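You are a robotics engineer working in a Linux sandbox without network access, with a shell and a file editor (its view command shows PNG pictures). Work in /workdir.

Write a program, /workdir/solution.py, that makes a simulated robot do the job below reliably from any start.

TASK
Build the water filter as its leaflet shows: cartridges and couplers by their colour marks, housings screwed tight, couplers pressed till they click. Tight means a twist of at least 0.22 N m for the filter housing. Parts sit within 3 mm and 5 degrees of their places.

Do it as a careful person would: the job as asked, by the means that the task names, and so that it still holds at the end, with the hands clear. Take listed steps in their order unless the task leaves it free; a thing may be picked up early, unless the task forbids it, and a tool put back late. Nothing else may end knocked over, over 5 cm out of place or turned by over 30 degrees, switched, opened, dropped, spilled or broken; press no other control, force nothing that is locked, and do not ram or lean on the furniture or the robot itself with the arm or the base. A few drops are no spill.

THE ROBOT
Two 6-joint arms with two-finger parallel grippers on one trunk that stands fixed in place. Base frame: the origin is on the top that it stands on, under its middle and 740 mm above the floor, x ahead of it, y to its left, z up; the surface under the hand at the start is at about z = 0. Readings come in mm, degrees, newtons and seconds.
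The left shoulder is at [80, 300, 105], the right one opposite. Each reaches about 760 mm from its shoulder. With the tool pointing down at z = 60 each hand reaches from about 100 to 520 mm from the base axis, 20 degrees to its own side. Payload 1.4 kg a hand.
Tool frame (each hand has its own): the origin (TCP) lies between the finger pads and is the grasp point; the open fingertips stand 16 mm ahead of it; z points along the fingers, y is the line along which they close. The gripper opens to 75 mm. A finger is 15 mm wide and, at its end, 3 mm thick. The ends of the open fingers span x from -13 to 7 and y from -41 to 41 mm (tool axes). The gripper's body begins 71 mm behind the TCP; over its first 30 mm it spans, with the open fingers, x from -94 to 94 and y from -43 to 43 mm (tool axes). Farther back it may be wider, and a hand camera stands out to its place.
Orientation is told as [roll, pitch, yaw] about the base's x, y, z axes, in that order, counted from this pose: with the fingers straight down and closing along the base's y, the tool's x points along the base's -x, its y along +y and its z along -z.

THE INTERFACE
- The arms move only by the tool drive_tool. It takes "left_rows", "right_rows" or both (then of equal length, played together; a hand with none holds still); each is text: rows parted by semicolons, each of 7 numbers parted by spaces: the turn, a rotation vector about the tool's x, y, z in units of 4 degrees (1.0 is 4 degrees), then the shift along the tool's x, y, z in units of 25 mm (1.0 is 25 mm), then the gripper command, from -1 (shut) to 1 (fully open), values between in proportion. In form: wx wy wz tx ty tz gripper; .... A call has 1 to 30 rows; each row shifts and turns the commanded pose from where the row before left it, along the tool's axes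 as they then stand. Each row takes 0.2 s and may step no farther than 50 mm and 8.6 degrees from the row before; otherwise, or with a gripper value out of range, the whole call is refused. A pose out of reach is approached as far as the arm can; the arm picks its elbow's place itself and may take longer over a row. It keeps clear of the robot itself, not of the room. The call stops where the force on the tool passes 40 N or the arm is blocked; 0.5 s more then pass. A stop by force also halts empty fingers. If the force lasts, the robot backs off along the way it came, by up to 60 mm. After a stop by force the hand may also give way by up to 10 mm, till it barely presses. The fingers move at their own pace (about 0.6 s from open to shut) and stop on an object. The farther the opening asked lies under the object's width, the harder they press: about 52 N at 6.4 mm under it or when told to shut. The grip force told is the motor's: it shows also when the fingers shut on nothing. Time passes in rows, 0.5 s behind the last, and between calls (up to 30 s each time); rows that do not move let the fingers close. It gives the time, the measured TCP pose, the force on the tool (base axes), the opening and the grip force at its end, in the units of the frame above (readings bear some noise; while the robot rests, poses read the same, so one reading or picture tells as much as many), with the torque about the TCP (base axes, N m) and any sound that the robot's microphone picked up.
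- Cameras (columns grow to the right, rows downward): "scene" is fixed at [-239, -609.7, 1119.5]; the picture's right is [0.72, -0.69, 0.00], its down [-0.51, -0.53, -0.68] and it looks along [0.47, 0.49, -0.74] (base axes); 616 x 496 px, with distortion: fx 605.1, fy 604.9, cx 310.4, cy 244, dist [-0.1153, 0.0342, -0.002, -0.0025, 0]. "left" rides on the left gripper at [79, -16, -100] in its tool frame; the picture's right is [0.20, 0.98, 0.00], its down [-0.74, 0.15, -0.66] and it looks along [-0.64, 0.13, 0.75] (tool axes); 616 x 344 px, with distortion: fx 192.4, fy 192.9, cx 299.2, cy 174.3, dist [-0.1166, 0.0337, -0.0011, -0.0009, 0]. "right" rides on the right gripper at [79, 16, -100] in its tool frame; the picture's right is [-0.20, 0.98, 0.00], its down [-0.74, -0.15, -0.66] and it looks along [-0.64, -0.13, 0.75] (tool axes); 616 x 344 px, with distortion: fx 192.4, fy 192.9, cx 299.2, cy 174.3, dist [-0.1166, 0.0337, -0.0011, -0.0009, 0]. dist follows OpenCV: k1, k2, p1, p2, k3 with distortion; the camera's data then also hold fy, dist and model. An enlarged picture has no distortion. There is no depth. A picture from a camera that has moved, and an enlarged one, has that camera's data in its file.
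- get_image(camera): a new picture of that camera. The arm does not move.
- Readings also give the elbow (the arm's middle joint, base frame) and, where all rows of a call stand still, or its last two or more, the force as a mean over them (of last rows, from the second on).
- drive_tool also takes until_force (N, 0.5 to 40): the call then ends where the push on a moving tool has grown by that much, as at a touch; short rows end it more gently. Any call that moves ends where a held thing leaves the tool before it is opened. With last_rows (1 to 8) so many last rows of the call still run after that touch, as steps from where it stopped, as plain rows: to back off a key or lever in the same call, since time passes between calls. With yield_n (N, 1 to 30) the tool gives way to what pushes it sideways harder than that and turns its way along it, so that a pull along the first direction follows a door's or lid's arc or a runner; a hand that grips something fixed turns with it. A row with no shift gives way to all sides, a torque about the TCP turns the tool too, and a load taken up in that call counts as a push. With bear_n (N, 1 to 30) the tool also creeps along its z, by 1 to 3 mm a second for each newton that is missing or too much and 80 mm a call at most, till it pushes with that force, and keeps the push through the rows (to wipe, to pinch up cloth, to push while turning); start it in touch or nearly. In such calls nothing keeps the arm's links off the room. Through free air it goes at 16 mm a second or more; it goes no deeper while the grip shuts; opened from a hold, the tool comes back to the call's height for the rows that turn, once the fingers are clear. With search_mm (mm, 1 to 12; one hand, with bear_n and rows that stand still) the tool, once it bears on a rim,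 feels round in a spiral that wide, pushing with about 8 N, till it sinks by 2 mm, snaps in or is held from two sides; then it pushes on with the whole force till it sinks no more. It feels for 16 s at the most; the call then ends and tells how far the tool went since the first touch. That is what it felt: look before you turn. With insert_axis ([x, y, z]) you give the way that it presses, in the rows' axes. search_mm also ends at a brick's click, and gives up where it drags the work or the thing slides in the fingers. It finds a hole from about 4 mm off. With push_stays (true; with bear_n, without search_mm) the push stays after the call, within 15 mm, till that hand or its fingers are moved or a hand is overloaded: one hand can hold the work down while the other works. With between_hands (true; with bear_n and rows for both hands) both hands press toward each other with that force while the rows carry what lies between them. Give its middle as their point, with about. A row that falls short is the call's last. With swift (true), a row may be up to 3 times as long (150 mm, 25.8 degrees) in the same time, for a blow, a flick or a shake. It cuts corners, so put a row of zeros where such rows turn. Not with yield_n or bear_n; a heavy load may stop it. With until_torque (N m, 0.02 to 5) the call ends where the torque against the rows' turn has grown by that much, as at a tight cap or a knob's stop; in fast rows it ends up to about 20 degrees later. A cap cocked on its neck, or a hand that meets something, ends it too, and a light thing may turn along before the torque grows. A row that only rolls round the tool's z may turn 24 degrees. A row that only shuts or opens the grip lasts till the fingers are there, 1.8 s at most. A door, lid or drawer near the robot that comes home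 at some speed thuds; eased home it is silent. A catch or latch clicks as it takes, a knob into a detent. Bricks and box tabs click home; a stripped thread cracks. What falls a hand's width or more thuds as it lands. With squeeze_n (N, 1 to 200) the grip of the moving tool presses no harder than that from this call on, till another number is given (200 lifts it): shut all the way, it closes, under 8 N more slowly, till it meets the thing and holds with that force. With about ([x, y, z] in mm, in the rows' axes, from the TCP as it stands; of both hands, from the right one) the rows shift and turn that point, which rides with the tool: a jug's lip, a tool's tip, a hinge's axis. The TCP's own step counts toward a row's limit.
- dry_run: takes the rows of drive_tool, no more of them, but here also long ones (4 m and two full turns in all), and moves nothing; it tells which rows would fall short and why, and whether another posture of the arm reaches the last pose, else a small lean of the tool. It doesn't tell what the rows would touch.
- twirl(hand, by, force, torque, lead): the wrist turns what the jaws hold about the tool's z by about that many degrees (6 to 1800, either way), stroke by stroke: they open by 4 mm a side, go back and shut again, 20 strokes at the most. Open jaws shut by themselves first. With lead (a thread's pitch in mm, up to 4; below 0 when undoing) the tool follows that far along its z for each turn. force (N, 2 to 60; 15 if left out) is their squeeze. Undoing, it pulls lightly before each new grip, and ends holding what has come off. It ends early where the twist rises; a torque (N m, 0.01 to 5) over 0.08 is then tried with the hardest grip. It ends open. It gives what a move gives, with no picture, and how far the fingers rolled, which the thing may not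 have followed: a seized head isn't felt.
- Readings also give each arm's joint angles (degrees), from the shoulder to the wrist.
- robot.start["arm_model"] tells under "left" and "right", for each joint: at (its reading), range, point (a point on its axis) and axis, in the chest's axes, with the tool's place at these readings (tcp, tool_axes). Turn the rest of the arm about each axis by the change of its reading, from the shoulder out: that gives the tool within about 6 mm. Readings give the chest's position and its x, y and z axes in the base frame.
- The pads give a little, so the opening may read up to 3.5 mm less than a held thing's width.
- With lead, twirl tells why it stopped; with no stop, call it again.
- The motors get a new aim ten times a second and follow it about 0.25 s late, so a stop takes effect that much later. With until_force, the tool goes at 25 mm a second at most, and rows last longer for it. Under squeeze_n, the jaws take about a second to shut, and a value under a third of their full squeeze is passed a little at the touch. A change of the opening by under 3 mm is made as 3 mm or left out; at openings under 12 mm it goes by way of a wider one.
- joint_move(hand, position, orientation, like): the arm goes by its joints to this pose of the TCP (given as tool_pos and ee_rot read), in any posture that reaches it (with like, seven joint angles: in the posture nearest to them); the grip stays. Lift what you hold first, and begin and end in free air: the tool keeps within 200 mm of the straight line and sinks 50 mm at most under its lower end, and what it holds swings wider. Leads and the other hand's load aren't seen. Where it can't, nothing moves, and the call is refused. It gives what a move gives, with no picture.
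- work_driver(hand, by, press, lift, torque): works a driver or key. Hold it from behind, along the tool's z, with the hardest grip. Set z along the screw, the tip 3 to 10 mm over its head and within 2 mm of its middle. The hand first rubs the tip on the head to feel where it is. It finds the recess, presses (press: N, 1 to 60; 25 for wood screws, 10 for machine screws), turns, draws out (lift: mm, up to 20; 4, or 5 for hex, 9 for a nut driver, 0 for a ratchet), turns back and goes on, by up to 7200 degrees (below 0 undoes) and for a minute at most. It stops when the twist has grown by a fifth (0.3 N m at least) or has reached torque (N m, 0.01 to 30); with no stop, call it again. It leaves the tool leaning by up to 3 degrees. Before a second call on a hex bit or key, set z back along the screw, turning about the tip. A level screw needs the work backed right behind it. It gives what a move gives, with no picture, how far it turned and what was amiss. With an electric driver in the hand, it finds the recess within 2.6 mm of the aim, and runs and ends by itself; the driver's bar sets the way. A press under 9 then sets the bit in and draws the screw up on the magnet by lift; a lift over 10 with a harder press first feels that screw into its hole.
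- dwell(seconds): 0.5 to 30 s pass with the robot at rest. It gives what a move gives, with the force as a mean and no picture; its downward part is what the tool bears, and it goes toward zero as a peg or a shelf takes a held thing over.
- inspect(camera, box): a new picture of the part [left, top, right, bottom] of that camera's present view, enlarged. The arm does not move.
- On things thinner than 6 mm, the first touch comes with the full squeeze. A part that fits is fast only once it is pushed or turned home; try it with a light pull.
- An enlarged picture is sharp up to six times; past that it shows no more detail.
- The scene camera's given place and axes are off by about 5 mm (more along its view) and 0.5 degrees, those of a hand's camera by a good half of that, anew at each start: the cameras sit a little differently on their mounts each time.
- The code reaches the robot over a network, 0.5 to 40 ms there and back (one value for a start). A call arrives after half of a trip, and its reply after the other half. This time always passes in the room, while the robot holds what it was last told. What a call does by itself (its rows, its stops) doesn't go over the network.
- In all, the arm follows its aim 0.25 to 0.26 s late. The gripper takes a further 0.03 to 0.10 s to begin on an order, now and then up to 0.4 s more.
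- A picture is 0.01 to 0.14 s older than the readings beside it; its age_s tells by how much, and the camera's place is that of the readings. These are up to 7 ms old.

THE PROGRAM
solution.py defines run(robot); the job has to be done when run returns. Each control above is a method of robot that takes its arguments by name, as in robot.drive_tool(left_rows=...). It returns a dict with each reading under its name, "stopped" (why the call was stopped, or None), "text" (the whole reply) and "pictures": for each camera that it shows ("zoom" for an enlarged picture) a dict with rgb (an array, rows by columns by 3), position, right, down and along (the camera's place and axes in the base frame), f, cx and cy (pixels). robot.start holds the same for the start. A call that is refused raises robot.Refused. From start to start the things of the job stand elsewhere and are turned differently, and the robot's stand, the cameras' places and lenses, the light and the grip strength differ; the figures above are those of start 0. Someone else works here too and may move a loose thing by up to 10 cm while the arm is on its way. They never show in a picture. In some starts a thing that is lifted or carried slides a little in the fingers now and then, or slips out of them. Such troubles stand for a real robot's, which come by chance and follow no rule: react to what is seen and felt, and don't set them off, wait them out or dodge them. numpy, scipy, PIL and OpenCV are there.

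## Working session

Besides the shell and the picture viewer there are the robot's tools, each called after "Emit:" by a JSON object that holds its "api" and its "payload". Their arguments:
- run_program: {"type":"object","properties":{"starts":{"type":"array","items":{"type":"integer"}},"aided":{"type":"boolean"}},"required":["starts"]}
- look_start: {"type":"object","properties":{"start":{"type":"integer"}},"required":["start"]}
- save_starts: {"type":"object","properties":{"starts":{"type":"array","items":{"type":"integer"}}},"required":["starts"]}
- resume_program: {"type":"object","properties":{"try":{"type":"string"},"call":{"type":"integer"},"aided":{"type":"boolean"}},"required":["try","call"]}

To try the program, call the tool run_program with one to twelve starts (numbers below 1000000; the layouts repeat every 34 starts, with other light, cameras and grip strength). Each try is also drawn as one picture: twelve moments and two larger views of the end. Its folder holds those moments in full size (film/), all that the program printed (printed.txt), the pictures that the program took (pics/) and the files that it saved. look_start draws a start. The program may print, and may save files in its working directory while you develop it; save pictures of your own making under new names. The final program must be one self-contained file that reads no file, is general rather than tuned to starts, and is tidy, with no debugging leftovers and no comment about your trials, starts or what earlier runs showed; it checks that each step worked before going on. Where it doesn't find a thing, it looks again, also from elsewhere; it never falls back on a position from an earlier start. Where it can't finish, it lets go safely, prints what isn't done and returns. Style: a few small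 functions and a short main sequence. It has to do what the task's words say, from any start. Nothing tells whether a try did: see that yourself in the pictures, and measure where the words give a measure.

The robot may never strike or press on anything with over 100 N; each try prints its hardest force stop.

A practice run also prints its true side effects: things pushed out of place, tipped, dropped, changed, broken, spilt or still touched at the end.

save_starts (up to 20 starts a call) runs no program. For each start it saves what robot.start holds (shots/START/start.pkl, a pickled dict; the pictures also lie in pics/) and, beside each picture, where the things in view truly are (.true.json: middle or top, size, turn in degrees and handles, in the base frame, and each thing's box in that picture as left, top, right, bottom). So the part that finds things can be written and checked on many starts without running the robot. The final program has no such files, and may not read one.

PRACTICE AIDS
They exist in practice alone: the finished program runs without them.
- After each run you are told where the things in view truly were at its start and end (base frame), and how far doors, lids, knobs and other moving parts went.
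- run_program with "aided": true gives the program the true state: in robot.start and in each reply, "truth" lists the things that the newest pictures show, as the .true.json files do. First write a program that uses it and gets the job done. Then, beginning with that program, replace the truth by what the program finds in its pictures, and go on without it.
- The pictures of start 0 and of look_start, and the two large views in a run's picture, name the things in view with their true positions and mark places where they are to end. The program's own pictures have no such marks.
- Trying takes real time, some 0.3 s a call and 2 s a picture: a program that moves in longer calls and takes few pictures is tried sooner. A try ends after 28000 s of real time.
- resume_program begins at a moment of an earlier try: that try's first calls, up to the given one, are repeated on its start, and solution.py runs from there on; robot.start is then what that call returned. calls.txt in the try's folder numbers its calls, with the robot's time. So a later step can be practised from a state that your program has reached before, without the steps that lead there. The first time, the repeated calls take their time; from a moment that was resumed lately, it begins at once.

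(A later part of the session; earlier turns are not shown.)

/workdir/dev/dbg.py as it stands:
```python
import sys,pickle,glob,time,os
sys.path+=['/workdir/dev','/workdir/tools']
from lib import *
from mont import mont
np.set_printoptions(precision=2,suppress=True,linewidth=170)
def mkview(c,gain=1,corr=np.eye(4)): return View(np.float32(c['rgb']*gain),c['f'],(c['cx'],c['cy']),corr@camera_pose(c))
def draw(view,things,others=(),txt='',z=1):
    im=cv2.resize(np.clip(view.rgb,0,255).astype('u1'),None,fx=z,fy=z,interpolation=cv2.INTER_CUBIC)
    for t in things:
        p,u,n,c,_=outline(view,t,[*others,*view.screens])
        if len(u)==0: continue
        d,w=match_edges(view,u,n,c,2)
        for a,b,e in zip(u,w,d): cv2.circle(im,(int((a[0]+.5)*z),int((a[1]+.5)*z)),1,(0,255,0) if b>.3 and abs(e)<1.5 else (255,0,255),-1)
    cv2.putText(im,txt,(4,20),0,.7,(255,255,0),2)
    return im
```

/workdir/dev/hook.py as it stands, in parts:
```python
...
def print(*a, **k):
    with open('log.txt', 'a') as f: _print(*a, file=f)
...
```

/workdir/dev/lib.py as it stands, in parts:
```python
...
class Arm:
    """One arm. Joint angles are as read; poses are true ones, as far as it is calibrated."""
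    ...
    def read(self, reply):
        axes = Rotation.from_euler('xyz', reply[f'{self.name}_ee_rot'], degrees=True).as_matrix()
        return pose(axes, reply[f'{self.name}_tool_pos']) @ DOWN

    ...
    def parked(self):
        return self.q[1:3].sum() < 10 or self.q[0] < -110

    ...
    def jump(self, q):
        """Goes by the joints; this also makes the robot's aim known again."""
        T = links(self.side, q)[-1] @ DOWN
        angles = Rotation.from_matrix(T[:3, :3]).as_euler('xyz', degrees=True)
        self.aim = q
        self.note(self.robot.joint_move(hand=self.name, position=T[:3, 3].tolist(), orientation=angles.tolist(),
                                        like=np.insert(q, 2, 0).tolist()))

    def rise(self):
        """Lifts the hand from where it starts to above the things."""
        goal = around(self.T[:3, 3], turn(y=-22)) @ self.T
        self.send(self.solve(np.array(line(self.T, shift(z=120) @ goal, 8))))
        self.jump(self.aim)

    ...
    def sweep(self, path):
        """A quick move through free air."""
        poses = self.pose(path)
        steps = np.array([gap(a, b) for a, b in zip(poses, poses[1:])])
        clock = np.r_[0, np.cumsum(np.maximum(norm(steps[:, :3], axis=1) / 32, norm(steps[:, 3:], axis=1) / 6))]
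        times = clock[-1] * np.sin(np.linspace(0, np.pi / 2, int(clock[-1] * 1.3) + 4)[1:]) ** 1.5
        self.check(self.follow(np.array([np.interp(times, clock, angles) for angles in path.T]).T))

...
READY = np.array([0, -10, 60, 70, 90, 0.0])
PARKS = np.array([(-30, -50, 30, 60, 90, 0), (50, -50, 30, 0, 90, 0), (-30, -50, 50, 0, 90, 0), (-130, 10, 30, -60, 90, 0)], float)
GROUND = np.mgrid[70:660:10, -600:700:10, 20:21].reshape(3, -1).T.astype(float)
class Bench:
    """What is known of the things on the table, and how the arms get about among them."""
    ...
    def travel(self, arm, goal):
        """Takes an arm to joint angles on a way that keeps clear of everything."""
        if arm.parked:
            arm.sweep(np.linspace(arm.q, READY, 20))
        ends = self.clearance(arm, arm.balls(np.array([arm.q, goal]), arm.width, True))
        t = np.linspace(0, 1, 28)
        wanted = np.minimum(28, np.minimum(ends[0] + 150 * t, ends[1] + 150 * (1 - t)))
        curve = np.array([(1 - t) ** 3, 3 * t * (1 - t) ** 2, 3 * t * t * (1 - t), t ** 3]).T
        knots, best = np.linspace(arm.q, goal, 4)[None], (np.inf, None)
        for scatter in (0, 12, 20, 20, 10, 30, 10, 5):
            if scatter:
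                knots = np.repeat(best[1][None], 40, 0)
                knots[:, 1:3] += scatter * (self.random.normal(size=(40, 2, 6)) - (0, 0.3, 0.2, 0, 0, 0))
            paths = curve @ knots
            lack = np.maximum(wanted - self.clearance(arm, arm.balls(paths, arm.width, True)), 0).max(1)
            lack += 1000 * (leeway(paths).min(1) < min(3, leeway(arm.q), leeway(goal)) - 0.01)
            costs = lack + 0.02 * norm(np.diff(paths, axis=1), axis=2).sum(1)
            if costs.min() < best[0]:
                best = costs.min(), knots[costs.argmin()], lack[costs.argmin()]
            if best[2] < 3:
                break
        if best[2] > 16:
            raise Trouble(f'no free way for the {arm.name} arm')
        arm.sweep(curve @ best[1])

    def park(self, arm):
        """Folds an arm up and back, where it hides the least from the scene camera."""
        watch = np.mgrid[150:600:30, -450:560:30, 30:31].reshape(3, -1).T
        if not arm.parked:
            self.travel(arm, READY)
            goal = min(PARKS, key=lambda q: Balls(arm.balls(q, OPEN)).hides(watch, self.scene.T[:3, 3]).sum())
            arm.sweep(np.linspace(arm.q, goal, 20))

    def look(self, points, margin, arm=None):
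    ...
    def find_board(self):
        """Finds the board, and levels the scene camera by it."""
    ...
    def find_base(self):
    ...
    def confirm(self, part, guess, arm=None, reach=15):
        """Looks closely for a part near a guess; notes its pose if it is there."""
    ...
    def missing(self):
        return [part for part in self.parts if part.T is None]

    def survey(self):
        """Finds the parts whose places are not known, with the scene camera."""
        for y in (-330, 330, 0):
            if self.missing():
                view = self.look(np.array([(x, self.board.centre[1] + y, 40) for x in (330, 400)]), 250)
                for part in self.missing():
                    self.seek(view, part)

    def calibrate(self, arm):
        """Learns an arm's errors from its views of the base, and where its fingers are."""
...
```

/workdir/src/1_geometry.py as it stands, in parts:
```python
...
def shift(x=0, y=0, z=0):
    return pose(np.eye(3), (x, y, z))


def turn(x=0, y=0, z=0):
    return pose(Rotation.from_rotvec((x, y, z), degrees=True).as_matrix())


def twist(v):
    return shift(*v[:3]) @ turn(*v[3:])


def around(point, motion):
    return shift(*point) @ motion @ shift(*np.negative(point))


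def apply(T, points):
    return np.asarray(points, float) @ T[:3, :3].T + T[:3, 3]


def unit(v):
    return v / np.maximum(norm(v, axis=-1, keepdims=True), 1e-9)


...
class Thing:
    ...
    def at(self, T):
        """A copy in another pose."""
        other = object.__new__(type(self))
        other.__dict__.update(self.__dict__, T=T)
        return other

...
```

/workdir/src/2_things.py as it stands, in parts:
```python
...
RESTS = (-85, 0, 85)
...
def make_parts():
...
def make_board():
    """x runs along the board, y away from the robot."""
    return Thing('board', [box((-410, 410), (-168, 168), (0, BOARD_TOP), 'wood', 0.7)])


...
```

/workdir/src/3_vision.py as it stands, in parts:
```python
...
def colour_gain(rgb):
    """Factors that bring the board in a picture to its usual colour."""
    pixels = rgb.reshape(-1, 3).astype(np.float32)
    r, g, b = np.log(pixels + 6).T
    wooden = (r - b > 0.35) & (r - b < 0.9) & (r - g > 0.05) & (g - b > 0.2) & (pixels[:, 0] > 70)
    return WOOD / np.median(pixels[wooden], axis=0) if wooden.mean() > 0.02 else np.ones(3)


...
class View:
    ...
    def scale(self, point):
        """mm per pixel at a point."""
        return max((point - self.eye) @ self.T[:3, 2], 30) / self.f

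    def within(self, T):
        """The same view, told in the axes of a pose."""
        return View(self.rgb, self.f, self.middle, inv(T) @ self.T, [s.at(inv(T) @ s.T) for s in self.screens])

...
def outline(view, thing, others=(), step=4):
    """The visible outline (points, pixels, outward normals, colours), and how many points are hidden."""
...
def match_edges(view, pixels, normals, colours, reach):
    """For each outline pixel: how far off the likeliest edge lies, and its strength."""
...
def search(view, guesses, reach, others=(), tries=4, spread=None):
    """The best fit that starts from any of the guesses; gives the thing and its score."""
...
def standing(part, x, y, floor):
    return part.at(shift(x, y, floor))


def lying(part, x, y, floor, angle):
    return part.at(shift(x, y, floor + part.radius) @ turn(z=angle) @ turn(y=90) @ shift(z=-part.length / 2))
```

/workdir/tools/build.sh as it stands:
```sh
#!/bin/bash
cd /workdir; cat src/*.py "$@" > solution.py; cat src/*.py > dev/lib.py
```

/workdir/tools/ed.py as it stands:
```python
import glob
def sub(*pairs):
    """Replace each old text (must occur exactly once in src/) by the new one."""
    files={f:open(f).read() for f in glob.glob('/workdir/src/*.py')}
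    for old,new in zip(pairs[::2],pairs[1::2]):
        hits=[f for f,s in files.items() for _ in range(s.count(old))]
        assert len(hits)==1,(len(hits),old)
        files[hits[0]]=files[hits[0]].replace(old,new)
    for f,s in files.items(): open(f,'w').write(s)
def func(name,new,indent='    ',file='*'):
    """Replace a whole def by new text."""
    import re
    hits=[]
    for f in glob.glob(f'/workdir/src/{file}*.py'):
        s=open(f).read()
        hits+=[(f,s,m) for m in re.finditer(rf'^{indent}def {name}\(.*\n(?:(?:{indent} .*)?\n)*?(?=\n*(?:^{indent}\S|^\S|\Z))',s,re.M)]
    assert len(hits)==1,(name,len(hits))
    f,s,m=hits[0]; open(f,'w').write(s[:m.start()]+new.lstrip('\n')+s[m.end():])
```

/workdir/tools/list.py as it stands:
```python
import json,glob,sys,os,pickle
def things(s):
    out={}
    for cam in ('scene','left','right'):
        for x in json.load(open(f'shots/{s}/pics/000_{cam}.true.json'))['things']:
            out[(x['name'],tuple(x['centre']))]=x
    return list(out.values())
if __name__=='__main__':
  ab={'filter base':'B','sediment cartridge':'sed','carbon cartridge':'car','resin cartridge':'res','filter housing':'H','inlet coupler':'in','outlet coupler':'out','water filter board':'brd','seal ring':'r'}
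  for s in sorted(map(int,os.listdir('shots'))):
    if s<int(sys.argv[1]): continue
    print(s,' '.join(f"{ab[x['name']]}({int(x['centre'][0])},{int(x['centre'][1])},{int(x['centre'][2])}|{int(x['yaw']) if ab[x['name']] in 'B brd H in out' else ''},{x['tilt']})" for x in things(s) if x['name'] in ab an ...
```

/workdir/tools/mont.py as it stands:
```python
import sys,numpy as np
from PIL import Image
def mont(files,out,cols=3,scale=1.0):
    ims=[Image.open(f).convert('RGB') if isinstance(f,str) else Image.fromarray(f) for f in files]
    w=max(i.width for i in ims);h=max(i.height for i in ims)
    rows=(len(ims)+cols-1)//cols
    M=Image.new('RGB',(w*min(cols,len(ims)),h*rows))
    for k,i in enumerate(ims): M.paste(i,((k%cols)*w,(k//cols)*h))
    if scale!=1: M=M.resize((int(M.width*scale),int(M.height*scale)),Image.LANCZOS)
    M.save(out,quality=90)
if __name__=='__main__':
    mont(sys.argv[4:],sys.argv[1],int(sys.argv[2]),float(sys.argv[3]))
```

```bash
cd /workdir; cat runs/015_start21/log.txt | cut -c1-150; for s in 27; do grep -v "n13\|n25" runs/015_start$s/log.txt | awk '{printf "%s %s %s %s| ", $1,$2,$4,$5}'; echo; tail -6 runs/015_start$s/log.txt; done
```

```text
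  f1 board n3 s0.69 at [391.6  57.4   2.9] moved [36.6 17.4 -1.6] lean 0.4
  f2 leaflet n1 s0.35 at [679.4  62.  132.9] moved [ 6.3 16.2  0.4] lean 0.2
  f3 base n34 s0.73 at [493.5 118.   35.7] moved [66.9 60.8 -1.1] lean 0.3
  f4 base n1 s0.67 at [493.1 117.4  36.3] moved [-0.4 -0.6  0.6] lean 0.1
  f5 black ring n1 s0.84 at [283.6 140.5  24.1] moved [-3.5 -2.4  1.6] lean 0.8
  f6 black ring n1 s0.85 at [282.9  55.2  24.6] moved [-3.7 -2.8  2.1] lean 0.7
  f7 black ring n1 s0.85 at [282.4 -29.6  23.9] moved [-3.8 -2.6  1.4] lean 0.9
  f8 white cartridge n1 s0.31 at [ 585.3 -239.8   27. ] moved [ 0.7 -0.4 -0.6] lean 103.8
  f9 white cartridge n13 s0.33 at [ 596.3 -235.7   19.3] moved [ 11.    4.  -28.2] lean 95.9
  f10 white cartridge n1 s0.31 at [ 591.3 -237.    18.6] moved [ 0.6 -0.6 -0.5] lean 104.0
  f11 white cartridge n13 s0.32 at [ 596.3 -235.8   19.3] moved [  5.    1.3 -28.2] lean 95.7
  f12 black cartridge n1 s0.37 at [ 401.5 -111.3   29. ] moved [-0.3 -0.2  0.2] lean 82.9
  f13 black cartridge n13 s0.37 at [ 401.6 -111.2   28.7] moved [  0.2   0.1 -27.8] lean 83.3
  f14 black cartridge n1 s0.38 at [ 401.5 -111.3   29.1] moved [-0.2 -0.2  0.2] lean 82.6
  f15 black cartridge n13 s0.37 at [ 401.6 -111.2   28.7] moved [  0.1   0.2 -27.8] lean 83.4
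  f16 white housing n1 s0.74 at [ 295.1 -241.5   38.1] moved [-0.8 -0.8  1.4] lean 90.0
  f17 white housing n1 s0.74 at [ 494.  -307.1   45.2] moved [-1.8 -1.1  2.7] lean 89.7
  f18 white housing n1 s0.66 at [ 579.9 -225.9   37.3] moved [ 0.4  0.2 -0.4] lean 89.5
  f19 blue coupler n1 s0.57 at [ 265.7 -158.9   20.3] moved [ 0.5  0.3 -1. ] lean 90.4
  f20 red coupler n1 s0.37 at [ 265.6 -159.    20.8] moved [ 0.6  0.3 -0.6] lean 91.3
  f21 red coupler n25 s0.37 at [ 265.6 -159.    20.7] moved [  0.1   0.1 -14.8] lean 91.7
  f22 white cartridge n1 s0.76 at [398.8 309.1  60.4] moved [-1.1 -1.5  1.4] lean 0.5
  f23 black cartridge n1 s0.75 at [451.4 420.   56.7] moved [-0.5 -0.6  0.6] lean 0.5
  f24 orange cartridge n1 s0.74 at [322.7 209.2  58.9] moved [-1.  -1.3  1.4] lean 0.5
  f25 red coupler n1 s0.64 at [193.8 159.   12. ] moved [-0.3 -0.5  0.3] lean 89.6
missing [] 28.93612857
  f26 base n3 s0.65 at [473.5 119.   32.5] moved [-19.6   1.6  -3.8] lean 5.6
  f27 base n3 s0.65 at [488.7 119.7  37.7] moved [-4.4  2.3  1.4] lean 1.1
  f28 base n3 s0.69 at [490.8 110.6  35.4] moved [-2.3 -6.7 -0.9] lean 1.5
  f29 base n1 s0.56 at [492.4 118.9  36.3] moved [-0.7  1.5  0. ] lean 0.5
  f30 base n1 s0.65 at [492.3 117.9  35.2] moved [-0.8  0.5 -1.1] lean 1.4
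  f31 base n1 s0.63 at [495.5 114.3  38.7] moved [ 2.4 -3.1  2.4] lean 0.5
  f32 base n1 s0.66 at [495.5 114.4  39.8] moved [ 2.4 -3.   3.5] lean 1.7
  f33 base n1 s0.56 at [494.3 117.6  38.1] moved [1.2 0.2 1.8] lean 0.2
  f34 base n1 s0.66 at [493.9 117.1  36.4] moved [ 0.8 -0.2  0.1] lean 0.3
[[11.24 -8.87 -3.57 -0.02 -1.4  -0.2 ]
 [ 0.45  0.7   0.58 -0.43  1.9  -3.96]
 [-0.13  0.01 -0.12 -0.02 -0.06 -0.14]
 [-0.02  0.74 -2.09 -0.06 -0.02  1.47]] [ 0.78 -0.56 -0.69] 35.772036463 145.3
  f35 base n3 s0.47 at [498.5 144.4  43.5] moved [ 5.4 27.   7.2] lean 4.0
  f36 base n3 s0.61 at [485.4 106.3  59.5] moved [ -7.7 -11.1  23.2] lean 1.9
  f37 base n3 s0.63 at [496.3  81.7  55.3] moved [  3.2 -35.7  19. ] lean 3.9
  f38 base n1 s0.61 at [476.2 103.1  49.3] moved [-16.9 -14.2  13. ] lean 0.5
  f39 base n1 s0.63 at [493.5 107.8  38.2] moved [ 0.4 -9.6  1.9] lean 3.2
  f40 base n1 s0.68 at [488.9 115.3  36.4] moved [-4.2 -2.1  0.1] lean 0.9
  f41 base n1 s0.60 at [489.8 114.9  32.4] moved [-3.3 -2.5 -3.9] lean 0.6
  f42 base n1 s0.31 at [495.7 119.   40.6] moved [2.6 1.6 4.3] lean 1.4
  f43 base n1 s0.51 at [495.4 122.2  36.1] moved [ 2.3  4.9 -0.2] lean 0.8
[[ 4.68 -6.46 -0.85  0.53 -1.68 -0.38]
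 [-0.86  2.72 -0.11  0.23 -1.99  0.48]
 [-0.19 -0.08 -0.02 -0.08  0.04 -0.02]
 [-1.31 -0.92 -1.79  0.26  0.18  0.32]] [ 0.84 -4.03  4.23] 43.581827165 230.3
f1 board s0.63 at| f2 leaflet s0.33 at| f3 base s0.50 at| f4 base s0.47 at| f5 black n1 s0.46| f6 black n1 s0.00| f7 black n1 s0.64| f8 white n1 s0.42| f10 white n1 s0.42| f12 black n1 s0.31| f14 black n1 s0.33| f16 white n1 s0.69| f17 white n1 s0.65| f18 white n1 s0.52| f20 white n1 s0.76| f21 black n1 s0.82| f22 orange n1 s0.75| f23 red n1 s0.47| missing ['black 'blue coupler']| f25 base s0.53 at| f26 base s0.71 at| f27 base s0.62 at| f28 base s0.72 at| f29 base s0.71 at| f30 base s0.62 at| f31 base s0.58 at| f32 base s0.54 at| f33 base s0.62 at| [[ 5.74 -4.22 0.43| [ 0.92 -0.39 -2.15| [ 0.06 -0. -0.11| [-0.28 -0.44 0.19 -0.2| f34 base s0.07 at| f35 base s0.09 at| f36 base s0.09 at| Traceback (most call last):| File "solution.py", 959, in| b.calibrate(arm); print(arm.errors, 3], time.process_time(),| ~~~~~~~~~~~^^^^^   | File "solution.py", 906, in| self.travel(arm, chosen[-1])  | ~~~~~~~~~~~^^^^^^^^^^^^^^^^^   | File "solution.py", 801, in| arm.sweep(curve @  | ~~~~~~~~~^^^^^^^^^^^^^^^^^   | File "solution.py", 719, in| self.check(self.follow(np.array([np.interp(times, clock, for angles| ~~~~~~~~~~^^^^^^^^^^^^^^^^^^^^^^^^^^^^^^^^^^^^^^^^^^^^^^^^^^^^^^^^^^^^^^^^^^^^^^^^^^^^^^^^^   | File "solution.py", 733, in| raise Trouble(f'the arm was| <run_path>.Trouble: the arm was|    | 
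    self.check(self.follow(np.array([np.interp(times, clock, angles) for angles in path.T]).T))
    ~~~~~~~~~~^^^^^^^^^^^^^^^^^^^^^^^^^^^^^^^^^^^^^^^^^^^^^^^^^^^^^^^^^^^^^^^^^^^^^^^^^^^^^^^^^
  File "solution.py", line 733, in check
    raise Trouble(f'the {self.name} arm was stopped: {stopped}')
<run_path>.Trouble: the right arm was stopped: stopped in row 15 (right hand): the force on the tool passed its limit at 42 N (the readings are from after the stop); the commanded pose is now the measured one
```

```bash
cd /workdir; ls runs/015_start27 | grep -v "^f0"; tail -22 runs/015_start27/calls.txt | cut -c1-260; sed -n 1,12p runs/015_start27/calls.txt | cut -c1-200
```

```text
calls.txt
film
film.png
log.txt
pics
printed.txt
solution.py
63 123.5 s inspect
64 128.5 s drive_tool
65 129.5 s dwell
66 129.5 s inspect
67 134.4 s drive_tool
68 141.0 s drive_tool
69 144.5 s drive_tool
70 150.5 s drive_tool
71 151.3 s drive_tool
72 152.3 s dwell
73 152.3 s inspect
74 152.8 s inspect
75 153.7 s drive_tool
76 154.7 s dwell
77 154.7 s inspect
78 155.3 s inspect
79 156.2 s drive_tool
80 157.3 s dwell
81 157.3 s inspect
82 157.9 s inspect
83 158.8 s drive_tool
84 162.3 s drive_tool
1 2.4 s drive_tool
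2 3.1 s joint_move
3 5.4 s drive_tool
4 6.1 s joint_move
5 9.0 s drive_tool
6 15.7 s drive_tool
7 19.1 s drive_tool
8 21.8 s drive_tool
9 24.8 s drive_tool
10 25.6 s drive_tool
11 25.6 s inspect
12 25.9 s inspect
```

View /workdir/runs/015_start27/film.png

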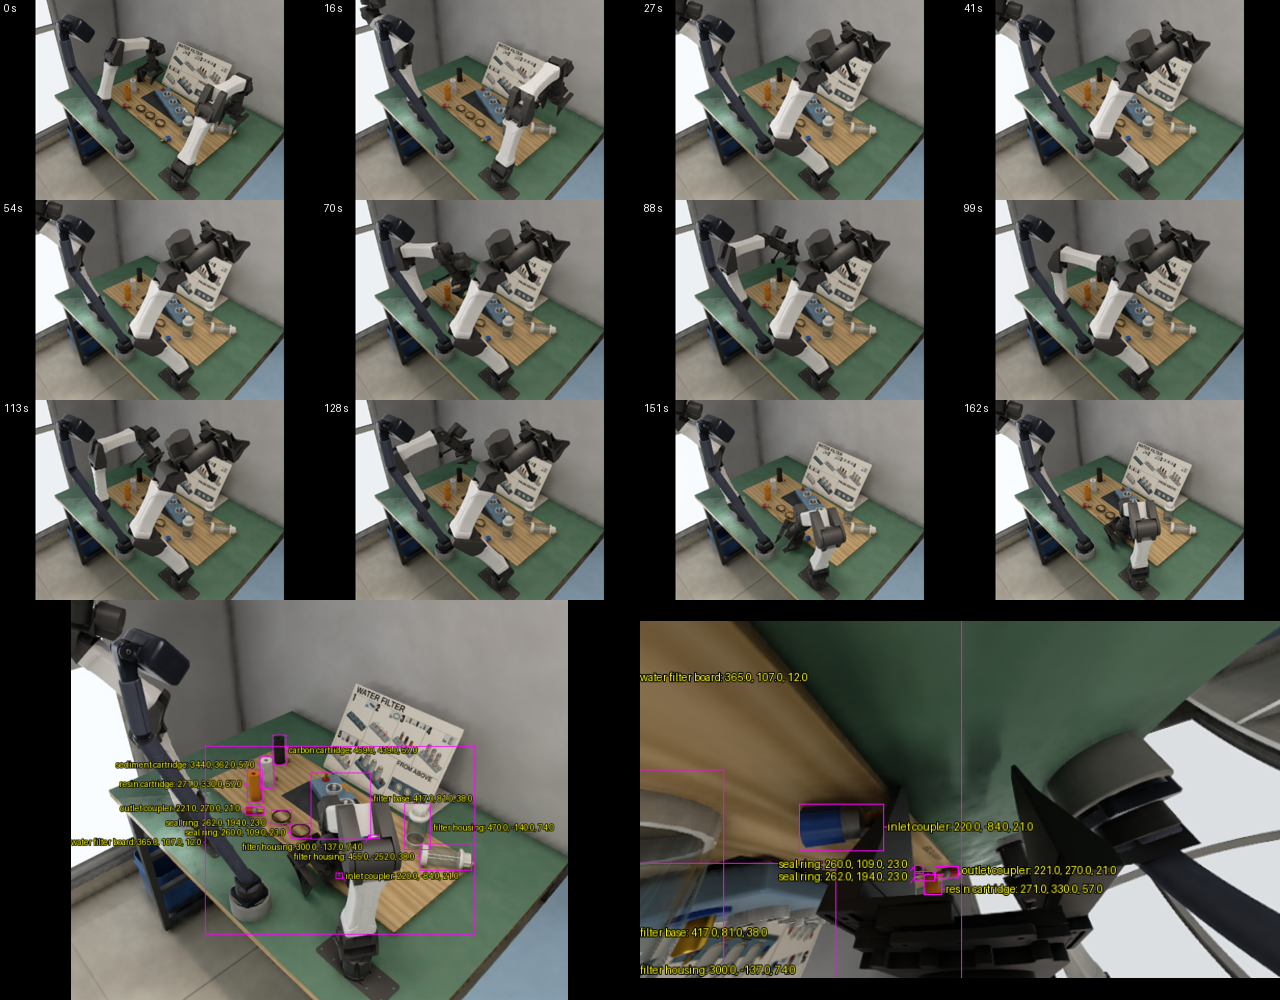

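```bash
cd /workdir
python3 - <<'E'
import sys; sys.path+=['tools']
from ed import *
sub("PARKS = np.array([(-30, -50, 30, 60, 90, 0), (50, -50, 30, 0, 90, 0), (-30, -50, 50, 0, 90, 0), (-130, 10, 30, -60, 90, 0)], float)",
"PARKS = np.array([(swing, -50, *bend, 90, 0) for swing in (-30, 10, 50) for bend in ((30, 60), (35, 5), (50, 0))], float)",
"        return self.q[1:3].sum() < 10 or self.q[0] < -110","        return self.q[1:3].sum() < 10",
"            arm.sweep(np.linspace(arm.q, READY, 20))\n","""            arm.sweep(np.linspace(arm.q, np.r_[arm.q[0], READY[1:]], 20))
""",
"""            self.travel(arm, READY)
""","",
"""            arm.sweep(np.linspace(arm.q, goal, 20))
""","""            self.travel(arm, np.r_[goal[0], READY[1:]])
            arm.sweep(np.linspace(arm.q, goal, 20))
""")
func('send','''
    def send(self, aims, give=5, **options):
        """Plays the aims; gives why it was stopped, if it was. A joint may give way by so many degrees."""
        rows, path = self.rows(aims)
        for i in range(0, len(rows), 30):
            reply = self.robot.drive_tool(**{f'{self.name}_rows': ';'.join(rows[i:i + 30])}, **options)
            self.aim = path[i:i + 30][-1]
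            self.note(reply)
            if reply['stopped']:
                self.aim = self.q
                return reply['stopped']
            if abs(self.aim - self.q).max() > give:
                self.jump(self.q)
                return 'it fell short'
''')
s=open('dev/hook.py').read()
s+='''_note = Arm.note
def note(self, reply):
    _note(self, reply)
    if reply is not self.robot.start and (reply['stopped'] or abs(self.aim - self.q).max() > 4 or 'short' in reply['text'] or 'click' in reply['text'] or 'thud' in reply['text'] or 'crack' in reply['text']):
        extra = ' | '.join(l for l in reply['text'].splitlines() if not l.startswith(('left_', 'right_', 'chest', 'clock')))
        print('   !', self.name, reply['clock'], 'aim-q', self.aim - self.q, extra[:300])
Arm.note = note
'''
open('dev/hook.py','w').write(s)
E
cat > dev/t2.py <<'E'
def run(robot):
    b = Bench(robot)
    try:
        for arm in b.arms: arm.rise()
        for arm in b.arms: b.park(arm)
        b.find_board(); b.find_base()
        for p, x in zip(b.parts, RESTS): b.confirm(p, p.at(b.board.T @ shift(x, -105, 21)))
        b.survey(); print('missing', [p.name for p in b.missing()], time.process_time())
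        for arm in b.arms:
            b.calibrate(arm); print(arm.errors, arm.lens[:3, 3], time.process_time(), arm.reply['clock']); b.park(arm)
        save(b, 'cal')
    except Exception: print(traceback.format_exc())
E
cat >> dev/hook.py <<'E'
def save(b, name):
    st = dict(arms=[(a.errors, a.lens, a.aim, a.width, a.lag, a.mount, a.camera.lens, a.camera.gain, a.hold, b.parts.index(a.held) if a.held else None) for a in b.arms],
              scene=(b.scene.T, b.scene.fix, b.scene.gain, b.scene.lens), T=[t.T for t in (b.base, b.board, b.fittings, b.leaflet, *b.parts)],
              seat=[p.seat for p in b.parts], clock=b.robot.dwell(seconds=.5)['clock'])
    pickle.dump(st, open(name + '.pkl', 'wb')); print('saved', name, st['clock'])
def load(robot, path):
    st = pickle.load(open(path, 'rb'))
    robot.start['pictures'] = dict(scene=st['scene'][3], left=st['arms'][0][6], right=st['arms'][1][6])
    b = Bench(robot)
    for a, s in zip(b.arms, st['arms']):
        a.errors, a.lens, a.aim, a.width, a.lag, a.mount, a.camera.lens, a.camera.gain, a.hold, held = s
        a.held = None if held is None else b.parts[held]; a.note(robot.start)
    b.scene.T, b.scene.fix, b.scene.gain, _ = st['scene']
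    for t, T in zip((b.base, b.board, b.fittings, b.leaflet, *b.parts), st['T']): t.T = T
    for p, s in zip(b.parts, st['seat']): p.seat = s
    return b
E
tools/build.sh dev/hook.py dev/t2.py; rm -f log.txt
```

```text
(no output)
```

Emit:
{"api": "run_program", "payload": {"starts": [3,27]}}

```text
start 3: the program ran to its end; ended at 206 s after 101 calls; force stops 0; side effects: none; picture: runs/016_start3/film.png
truly, at the start (base frame, mm): filter base middle [404.0, 10.0, 38.0], turned -90.0 degrees; seal ring middle [274.0, 95.0, 23.0], turned -90.0 degrees; sediment cartridge middle [359.0, 323.0, 57.0], turned -74.0 degrees; seal ring middle [274.0, 10.0, 23.0], turned -90.0 degrees; carbon cartridge middle [469.0, 375.0, 57.0], turned 55.0 degrees; seal ring middle [274.0, -75.0, 23.0], turned -90.0 degrees; resin cartridge middle [177.0, 208.0, 48.0], turned -174.0 degrees; filter housing middle [462.0, -257.0, 38.0], turned 85.0 degrees; filter housing middle [372.0, -357.0, 38.0], turned 68.0 degrees; filter housing middle [292.0, -197.0, 38.0], turned -14.0 degrees; inlet coupler middle [194.0, -185.0, 14.0], turned -113.0 degrees; outlet coupler middle [192.0, 143.0, 14.0], turned 170.0 degrees; water filter board middle [379.0, 10.0, 12.0], turned -90.0 degrees; water filter leaflet middle [651.0, -26.0, 133.0], turned -90.0 degrees
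truly, at the end (base frame, mm): filter base middle [404.0, 10.0, 38.0], turned -90.0 degrees; seal ring middle [274.0, 95.0, 23.0], turned -90.0 degrees; sediment cartridge middle [359.0, 323.0, 57.0], turned -74.0 degrees; seal ring middle [274.0, 10.0, 23.0], turned -90.0 degrees; carbon cartridge middle [469.0, 375.0, 57.0], turned 55.0 degrees; seal ring middle [274.0, -75.0, 23.0], turned -90.0 degrees; resin cartridge middle [177.0, 208.0, 48.0], turned -174.0 degrees; filter housing middle [462.0, -257.0, 38.0], turned 85.0 degrees; filter housing middle [372.0, -357.0, 38.0], turned 68.0 degrees; filter housing middle [292.0, -197.0, 38.0], turned -14.0 degrees; inlet coupler middle [194.0, -185.0, 14.0], turned -113.0 degrees; outlet coupler middle [192.0, 143.0, 14.0], turned 170.0 degrees

start 27: the program ran to its end; ended at 227 s after 107 calls; force stops 0; side effects: none; picture: runs/016_start27/film.png
truly, at the start (base frame, mm): filter base middle [417.0, 81.0, 38.0], turned 70.0 degrees; seal ring middle [262.0, 194.0, 23.0], turned -91.0 degrees; sediment cartridge middle [344.0, 362.0, 57.0], turned -149.0 degrees; seal ring middle [260.0, 109.0, 23.0], turned -91.0 degrees; carbon cartridge middle [459.0, 439.0, 57.0], turned -69.0 degrees; seal ring middle [258.0, 24.0, 23.0], turned -91.0 degrees; resin cartridge middle [271.0, 330.0, 57.0], turned 52.0 degrees; filter housing middle [470.0, -140.0, 74.0], turned -91.0 degrees; filter housing middle [455.0, -252.0, 38.0], turned -52.0 degrees; filter housing middle [300.0, -137.0, 74.0], turned -91.0 degrees; inlet coupler middle [193.0, -83.0, 22.0], turned 161.0 degrees; outlet coupler middle [217.0, 267.0, 22.0], turned -47.0 degrees; water filter board middle [365.0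, 107.0, 12.0], turned -91.0 degrees; water filter leaflet middle [649.0, 110.0, 133.0], turned -90.0 degrees; new impeller middle [239.0, -670.0, 13.0], turned -90.0 degrees
truly, at the end (base frame, mm): filter base middle [417.0, 81.0, 38.0], turned 70.0 degrees; seal ring middle [262.0, 194.0, 23.0], turned -91.0 degrees; sediment cartridge middle [344.0, 362.0, 57.0], turned -149.0 degrees; seal ring middle [260.0, 109.0, 23.0], turned -91.0 degrees; carbon cartridge middle [459.0, 439.0, 57.0], turned -69.0 degrees; seal ring middle [258.0, 24.0, 23.0], turned -91.0 degrees; resin cartridge middle [271.0, 330.0, 57.0], turned 52.0 degrees; filter housing middle [470.0, -140.0, 74.0], turned -91.0 degrees; filter housing middle [455.0, -252.0, 38.0], turned -52.0 degrees; filter housing middle [300.0, -137.0, 74.0], turned -91.0 degrees; inlet coupler middle [193.0, -83.0, 22.0], turned 161.0 degrees; outlet coupler middle [217.0, 267.0, 22.0], turned -47.0 degrees
```

```bash
cd /workdir; for s in 3 27; do grep -v "n13\|n25\|cartridge\|housing" runs/016_start$s/log.txt | sed 's/ at \[[^]]*\]//' | cut -c1-250; tail -1 runs/016_start$s/calls.txt; done
```

```text
  f1 board n3 s0.85 moved [ 16.3 -27.5  -6.8] lean 1.2
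  f2 leaflet n1 s0.45 moved [  6.4 -24.2   0.6] lean 0.2
  f3 base n34 s0.75 moved [-11.9  -0.5   0.7] lean 0.0
  f4 base n1 s0.73 moved [-0.5 -0.   0.5] lean 0.5
  f5 black ring n1 s0.81 moved [-2.2 -0.3 -1.1] lean 0.2
  f6 black ring n1 s0.81 moved [-2.1 -0.5 -1.2] lean 0.1
  f7 black ring n1 s0.81 moved [-2.3 -0.5 -1. ] lean 0.2
  f21 blue coupler n1 s0.69 moved [-0.3 -0.6 -1.6] lean 84.5
  f25 red coupler n1 s0.66 moved [-0.7 -0.2 -0. ] lean 84.4
missing [] 28.449527387
  f26 base n3 s0.70 moved [ 16.8   7.9 -17.4] lean 5.1
  f27 base n3 s0.75 moved [ -5.7 -17.4   7.2] lean 1.0
  f28 base n3 s0.70 moved [2.  4.5 2.4] lean 0.9
  f29 base n1 s0.75 moved [-1.9  1.2 -4.2] lean 0.3
  f30 base n1 s0.72 moved [-3.1  1.4 -2.4] lean 1.6
  f31 base n1 s0.64 moved [ 0.7 -5.4 -3.5] lean 1.4
  f32 base n1 s0.71 moved [-1.5 -1.7  1.8] lean 1.2
  f33 base n1 s0.71 moved [-1.2 -0.6  1.6] lean 1.1
  f34 base n1 s0.72 moved [-0.6 -0.8  0.2] lean 1.0
[[-27.64   1.49   2.61   0.39  -0.36   0.29]
 [ -0.66   0.72  -0.46  -3.2   -0.72   3.79]
 [ -0.13   0.05   0.05  -0.01  -0.07  -0.06]
 [ -0.21  -1.03  -1.88  -0.36  -0.19  -1.37]] [ 1.58  0.97 -5.92] 35.907062151 120.4
  f35 base n3 s0.67 moved [12.7  0.4  5.4] lean 0.6
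  f36 base n3 s0.62 moved [-0.1  6.2  0.8] lean 0.9
  f37 base n3 s0.70 moved [-4.9  4.2 -1.9] lean 1.1
  f38 base n1 s0.69 moved [ 1.3 -3.1 -0.9] lean 1.4
  f39 base n1 s0.76 moved [ 1.7 -5.8  0.9] lean 1.1
  f40 base n1 s0.71 moved [ 0.8  0.3 -0.7] lean 1.1
  f41 base n1 s0.68 moved [1.4 1.1 1.6] lean 0.3
  f42 base n1 s0.70 moved [ 0.6  4.3 -4.2] lean 0.8
  f43 base n1 s0.74 moved [-0.3 -1.8 -1.6] lean 0.4
[[-6.64 -1.97  2.27 -0.2  -0.6   0.  ]
 [ 0.01  0.94 -0.07  1.02 -0.68 -0.44]
 [-0.12 -0.07  0.02 -0.04 -0.14 -0.22]
 [ 0.12 -0.12 -0.4  -0.65 -0.45 -0.18]] [-3.26 -2.01  1.08] 43.307085758 196.0
   ! right 204.6 aim-q [ 16.52 -23.85 -19.9   -6.57  15.37  -0.4 ] right hand out of reach, approached as far as the arm can: row 9 (row 9: the arm can't take that pose from this posture; short by 31.0 mm and 5.0 degrees) | right joints allow a turn 
Traceback (most recent call last):
  File "solution.py", line 986, in run
    b.calibrate(arm); print(arm.errors, arm.lens[:3, 3], time.process_time(), arm.reply['clock']); b.park(arm)
                                                                                                   ~~~~~~^^^^^
  File "solution.py", line 813, in park
    arm.sweep(np.linspace(arm.q, goal, 20))
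    ~~~~~~~~~^^^^^^^^^^^^^^^^^^^^^^^^^^^^^^
  File "solution.py", line 723, in sweep
    self.check(self.follow(np.array([np.interp(times, clock, angles) for angles in path.T]).T))
    ~~~~~~~~~~^^^^^^^^^^^^^^^^^^^^^^^^^^^^^^^^^^^^^^^^^^^^^^^^^^^^^^^^^^^^^^^^^^^^^^^^^^^^^^^^^
  File "solution.py", line 737, in check
    raise Trouble(f'the {self.name} arm was stopped: {stopped}')
<run_path>.Trouble: the right arm was stopped: it fell short

101 205.6 s joint_move
  f1 board n3 s0.68 moved [28.6 66.   1.3] lean 0.8
  f2 leaflet n1 s0.44 moved [ 9.3 19.6 -0.5] lean 0.1
  f3 base n34 s0.65 moved [ 16.2 -24.7  -1.3] lean 0.7
  f4 base n1 s0.60 moved [-2.4 -2.2  2.3] lean 0.7
  f5 black ring n1 s0.86 moved [-7.3 -5.3  3.7] lean 0.9
  f6 black ring n1 s0.87 moved [-7.1 -4.8  3.2] lean 1.0
  f7 black ring n1 s0.87 moved [-7.4 -5.   3.4] lean 1.0
  f20 blue coupler n1 s0.62 moved [-1.3 -1.7  1.8] lean 90.8
  f24 red coupler n1 s0.47 moved [-0.7 -1.2  0.5] lean 89.3
missing [] 28.60264078
  f26 base n3 s0.53 moved [-15.6   9.4 -14.1] lean 6.6
  f27 base n3 s0.72 moved [-21.6  12.5 -19.8] lean 4.7
  f28 base n3 s0.61 moved [ 3.4 -5.9 -9.2] lean 4.6
  f29 base n1 s0.70 moved [7.  2.6 6.7] lean 6.5
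  f30 base n1 s0.72 moved [-4.8 -1.1 -4.7] lean 1.4
  f31 base n1 s0.61 moved [-0.7  2.7  3.4] lean 0.7
  f32 base n1 s0.59 moved [-1.4 -1.9 -1. ] lean 0.2
  f33 base n1 s0.54 moved [ 4.8  0.5 -3. ] lean 0.8
  f34 base n1 s0.62 moved [0.5 2.3 2.2] lean 0.7
[[ 3.29  3.56 -4.17  0.29 -2.   -0.41]
 [ 0.94  1.1  -0.47 -2.25  1.98  0.99]
 [ 0.05 -0.02 -0.   -0.11  0.15  0.1 ]
 [-0.67 -0.39  0.05  0.22 -0.2  -0.39]] [ 3.86 -0.06  0.21] 36.204309594 123.9
  f35 base n3 s0.28 moved [17.8 87.5  4.9] lean 10.8
  f36 base n3 s0.67 moved [-2.3 13.8 29.1] lean 4.3
  f37 base n3 s0.63 moved [-16.1   3.5   1.9] lean 2.9
  f38 base n3 s0.61 moved [-0.5 -1.5 -8.1] lean 0.7
  f39 base n1 s0.64 moved [ 5.8 -3.5  5.4] lean 0.6
  f40 base n1 s0.70 moved [-0.8  3.1  3.3] lean 1.5
  f41 base n1 s0.60 moved [-2.1  0.3  2.1] lean 0.4
  f42 base n1 s0.69 moved [-0.8  1.6  0.3] lean 0.9
  f43 base n1 s0.54 moved [ 4.7  1.6 -1.8] lean 1.4
  f44 base n1 s0.66 moved [0.1 0.1 1. ] lean 1.2
[[26.79  1.23 -5.19 -0.54 -1.09 -0.03]
 [-0.07  0.61 -0.2   4.27  0.97 -1.51]
 [-0.21  0.04 -0.01 -0.06 -0.11 -0.16]
 [ 0.43 -1.91 -2.49 -0.06 -0.15 -0.42]] [ 0.9  -2.96  3.54] 44.75794188 210.8
saved cal 227.1
107 227.1 s dwell
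```

```bash
cd /workdir; cat > dev/c1.py <<'E'
from dbg import *
from list import things
parts=make_parts(); K={'seal ring':parts[0],'filter housing':parts[6],'sediment cartridge':parts[3],'carbon cartridge':parts[4],'resin cartridge':parts[5],'inlet coupler':parts[9],'outlet coupler':parts[10]}
ims=[]
for f in sorted(glob.glob('runs/008*/log.pkl')):
    sc,truth,tiles,close=pickle.load(open(f,'rb')); g=colour_gain(sc['rgb']); D=[]
    for t,c in close:
        if t['name'] not in K: continue
        v=mkview(c,g); p=K[t['name']]; x,y,z=t['centre']
        G=[standing(p,x,y,z-p.length/2)] if t['tilt']<10 else [lying(p,x,y,z-p.radius,a) for a in range(0,360,12)]
        th,score=search(v,G,30,spread=(30,30,15,2,2,15))
        if score>.5: D.append((th.centre,np.array(t['centre'])-(0,0,.5*(p.kind in 'ring cartridge')),v.eye))
    eye=D[0][2]
    def res(x):
        F=around(eye,twist(x)); out=[]
        for a,b,_ in D:
            e=apply(F,a)-b; u=unit(b-eye); out.append(e-.9*u*(e@u))
        return np.r_[np.ravel(out),x*[.05,.05,.05,.5,.5,.5]]
    s=least_squares(res,np.zeros(6),loss='soft_l1',f_scale=.5); F=around(eye,twist(s.x))
    b=[t for t in things(int(f.split('start')[1].split('/')[0])) if 'board' in t['name']][0]; B=shift(*b['centre'][:2])@turn(z=b['yaw'])
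    txt=''; acc={}
    for c in tiles:
        v=mkview(c,g,F).within(B); P,u,n,col,_=outline(v,make_board().at(np.eye(4))); off,w=match_edges(v,u,n,col,8)
        for p,o,ww in zip(P,off,w):
            if ww>.3: acc.setdefault(('xy'[int(abs(abs(p[1])-168)<1)]+'-+'[int(p[int(abs(abs(p[1])-168)<1)]>0)],'bt'[int(p[2]>4)]),[]).append(o*v.scale(p))
    print(f[9:16],len(D),s.x,np.abs(s.fun[:-6]).mean().round(2),{''.join(k):np.percentile(a,[20,50,80]).round(1).tolist() for k,a in sorted(acc.items()) if len(a)>20})
E
python3 dev/c1.py
```

```text
start14 8 [-2.12  6.87  8.32 -0.13  0.09 -0.39] 0.28 {'x+t': [0.7, 0.9, 1.0], 'x-b': [-1.4, -1.3, -1.1], 'y+t': [0.1, 0.3, 0.6], 'y-b': [-2.9, -2.8, -2.6]}
start21 6 [ 4.57  4.47  1.55 -0.12  0.24  0.43] 0.31 {'x+b': [-3.4, -3.2, -2.7], 'x-t': [0.2, 0.4, 0.7], 'y+t': [-0.2, 0.2, 2.8], 'y-b': [-3.2, -1.0, -0.4]}
start23 7 [ 0.39  2.68  1.43 -0.03 -0.02  0.13] 0.27 {'x+t': [0.3, 0.5, 0.5], 'x-b': [-1.3, -1.1, -0.4], 'y+t': [0.8, 1.0, 1.1], 'y-b': [-3.6, -3.5, -1.1]}
start27 5 [-4.4   2.31 -7.3  -0.13 -0.14  0.58] 0.18 {'x+b': [-2.1, -1.5, -1.1], 'x-t': [0.1, 0.4, 0.9], 'y+t': [-0.1, 0.2, 1.1], 'y-b': [-1.9, -1.3, 0.1]}
start28 7 [ 0.87  1.23  1.59 -0.31 -0.23 -0.18] 0.33 {'x+b': [-2.0, -1.2, -0.3], 'x-t': [0.4, 0.7, 1.0], 'y+t': [-1.1, -0.3, 0.1], 'y-b': [-3.1, -1.7, 0.7]}
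start33 6 [-5.1   8.61 -3.14 -0.18  0.06  0.49] 0.27 {'x+b': [-4.0, -3.4, -1.2], 'x-t': [-0.0, 0.0, 0.1], 'y+t': [0.0, 0.4, 0.7], 'y-b': [-2.2, -2.2, -2.0]}
start7/ 6 [ 5.86 -4.94 -5.49 -0.07 -0.16 -0.41] 0.24 {'x+b': [-3.9, -3.2, -1.3], 'x-t': [0.5, 0.6, 0.8], 'y+t': [-0.8, -0.5, -0.4], 'y-b': [-2.4, -2.2, -1.8]}
start8/ 5 [ 3.39 -0.76 -1.51 -0.25  0.07 -0.2 ] 0.23 {'x+b': [-0.4, -0.2, -0.0], 'x-t': [-0.1, 0.3, 0.5], 'y+t': [-1.2, -0.1, 1.0], 'y-b': [-2.0, -1.4, 0.0]}
```

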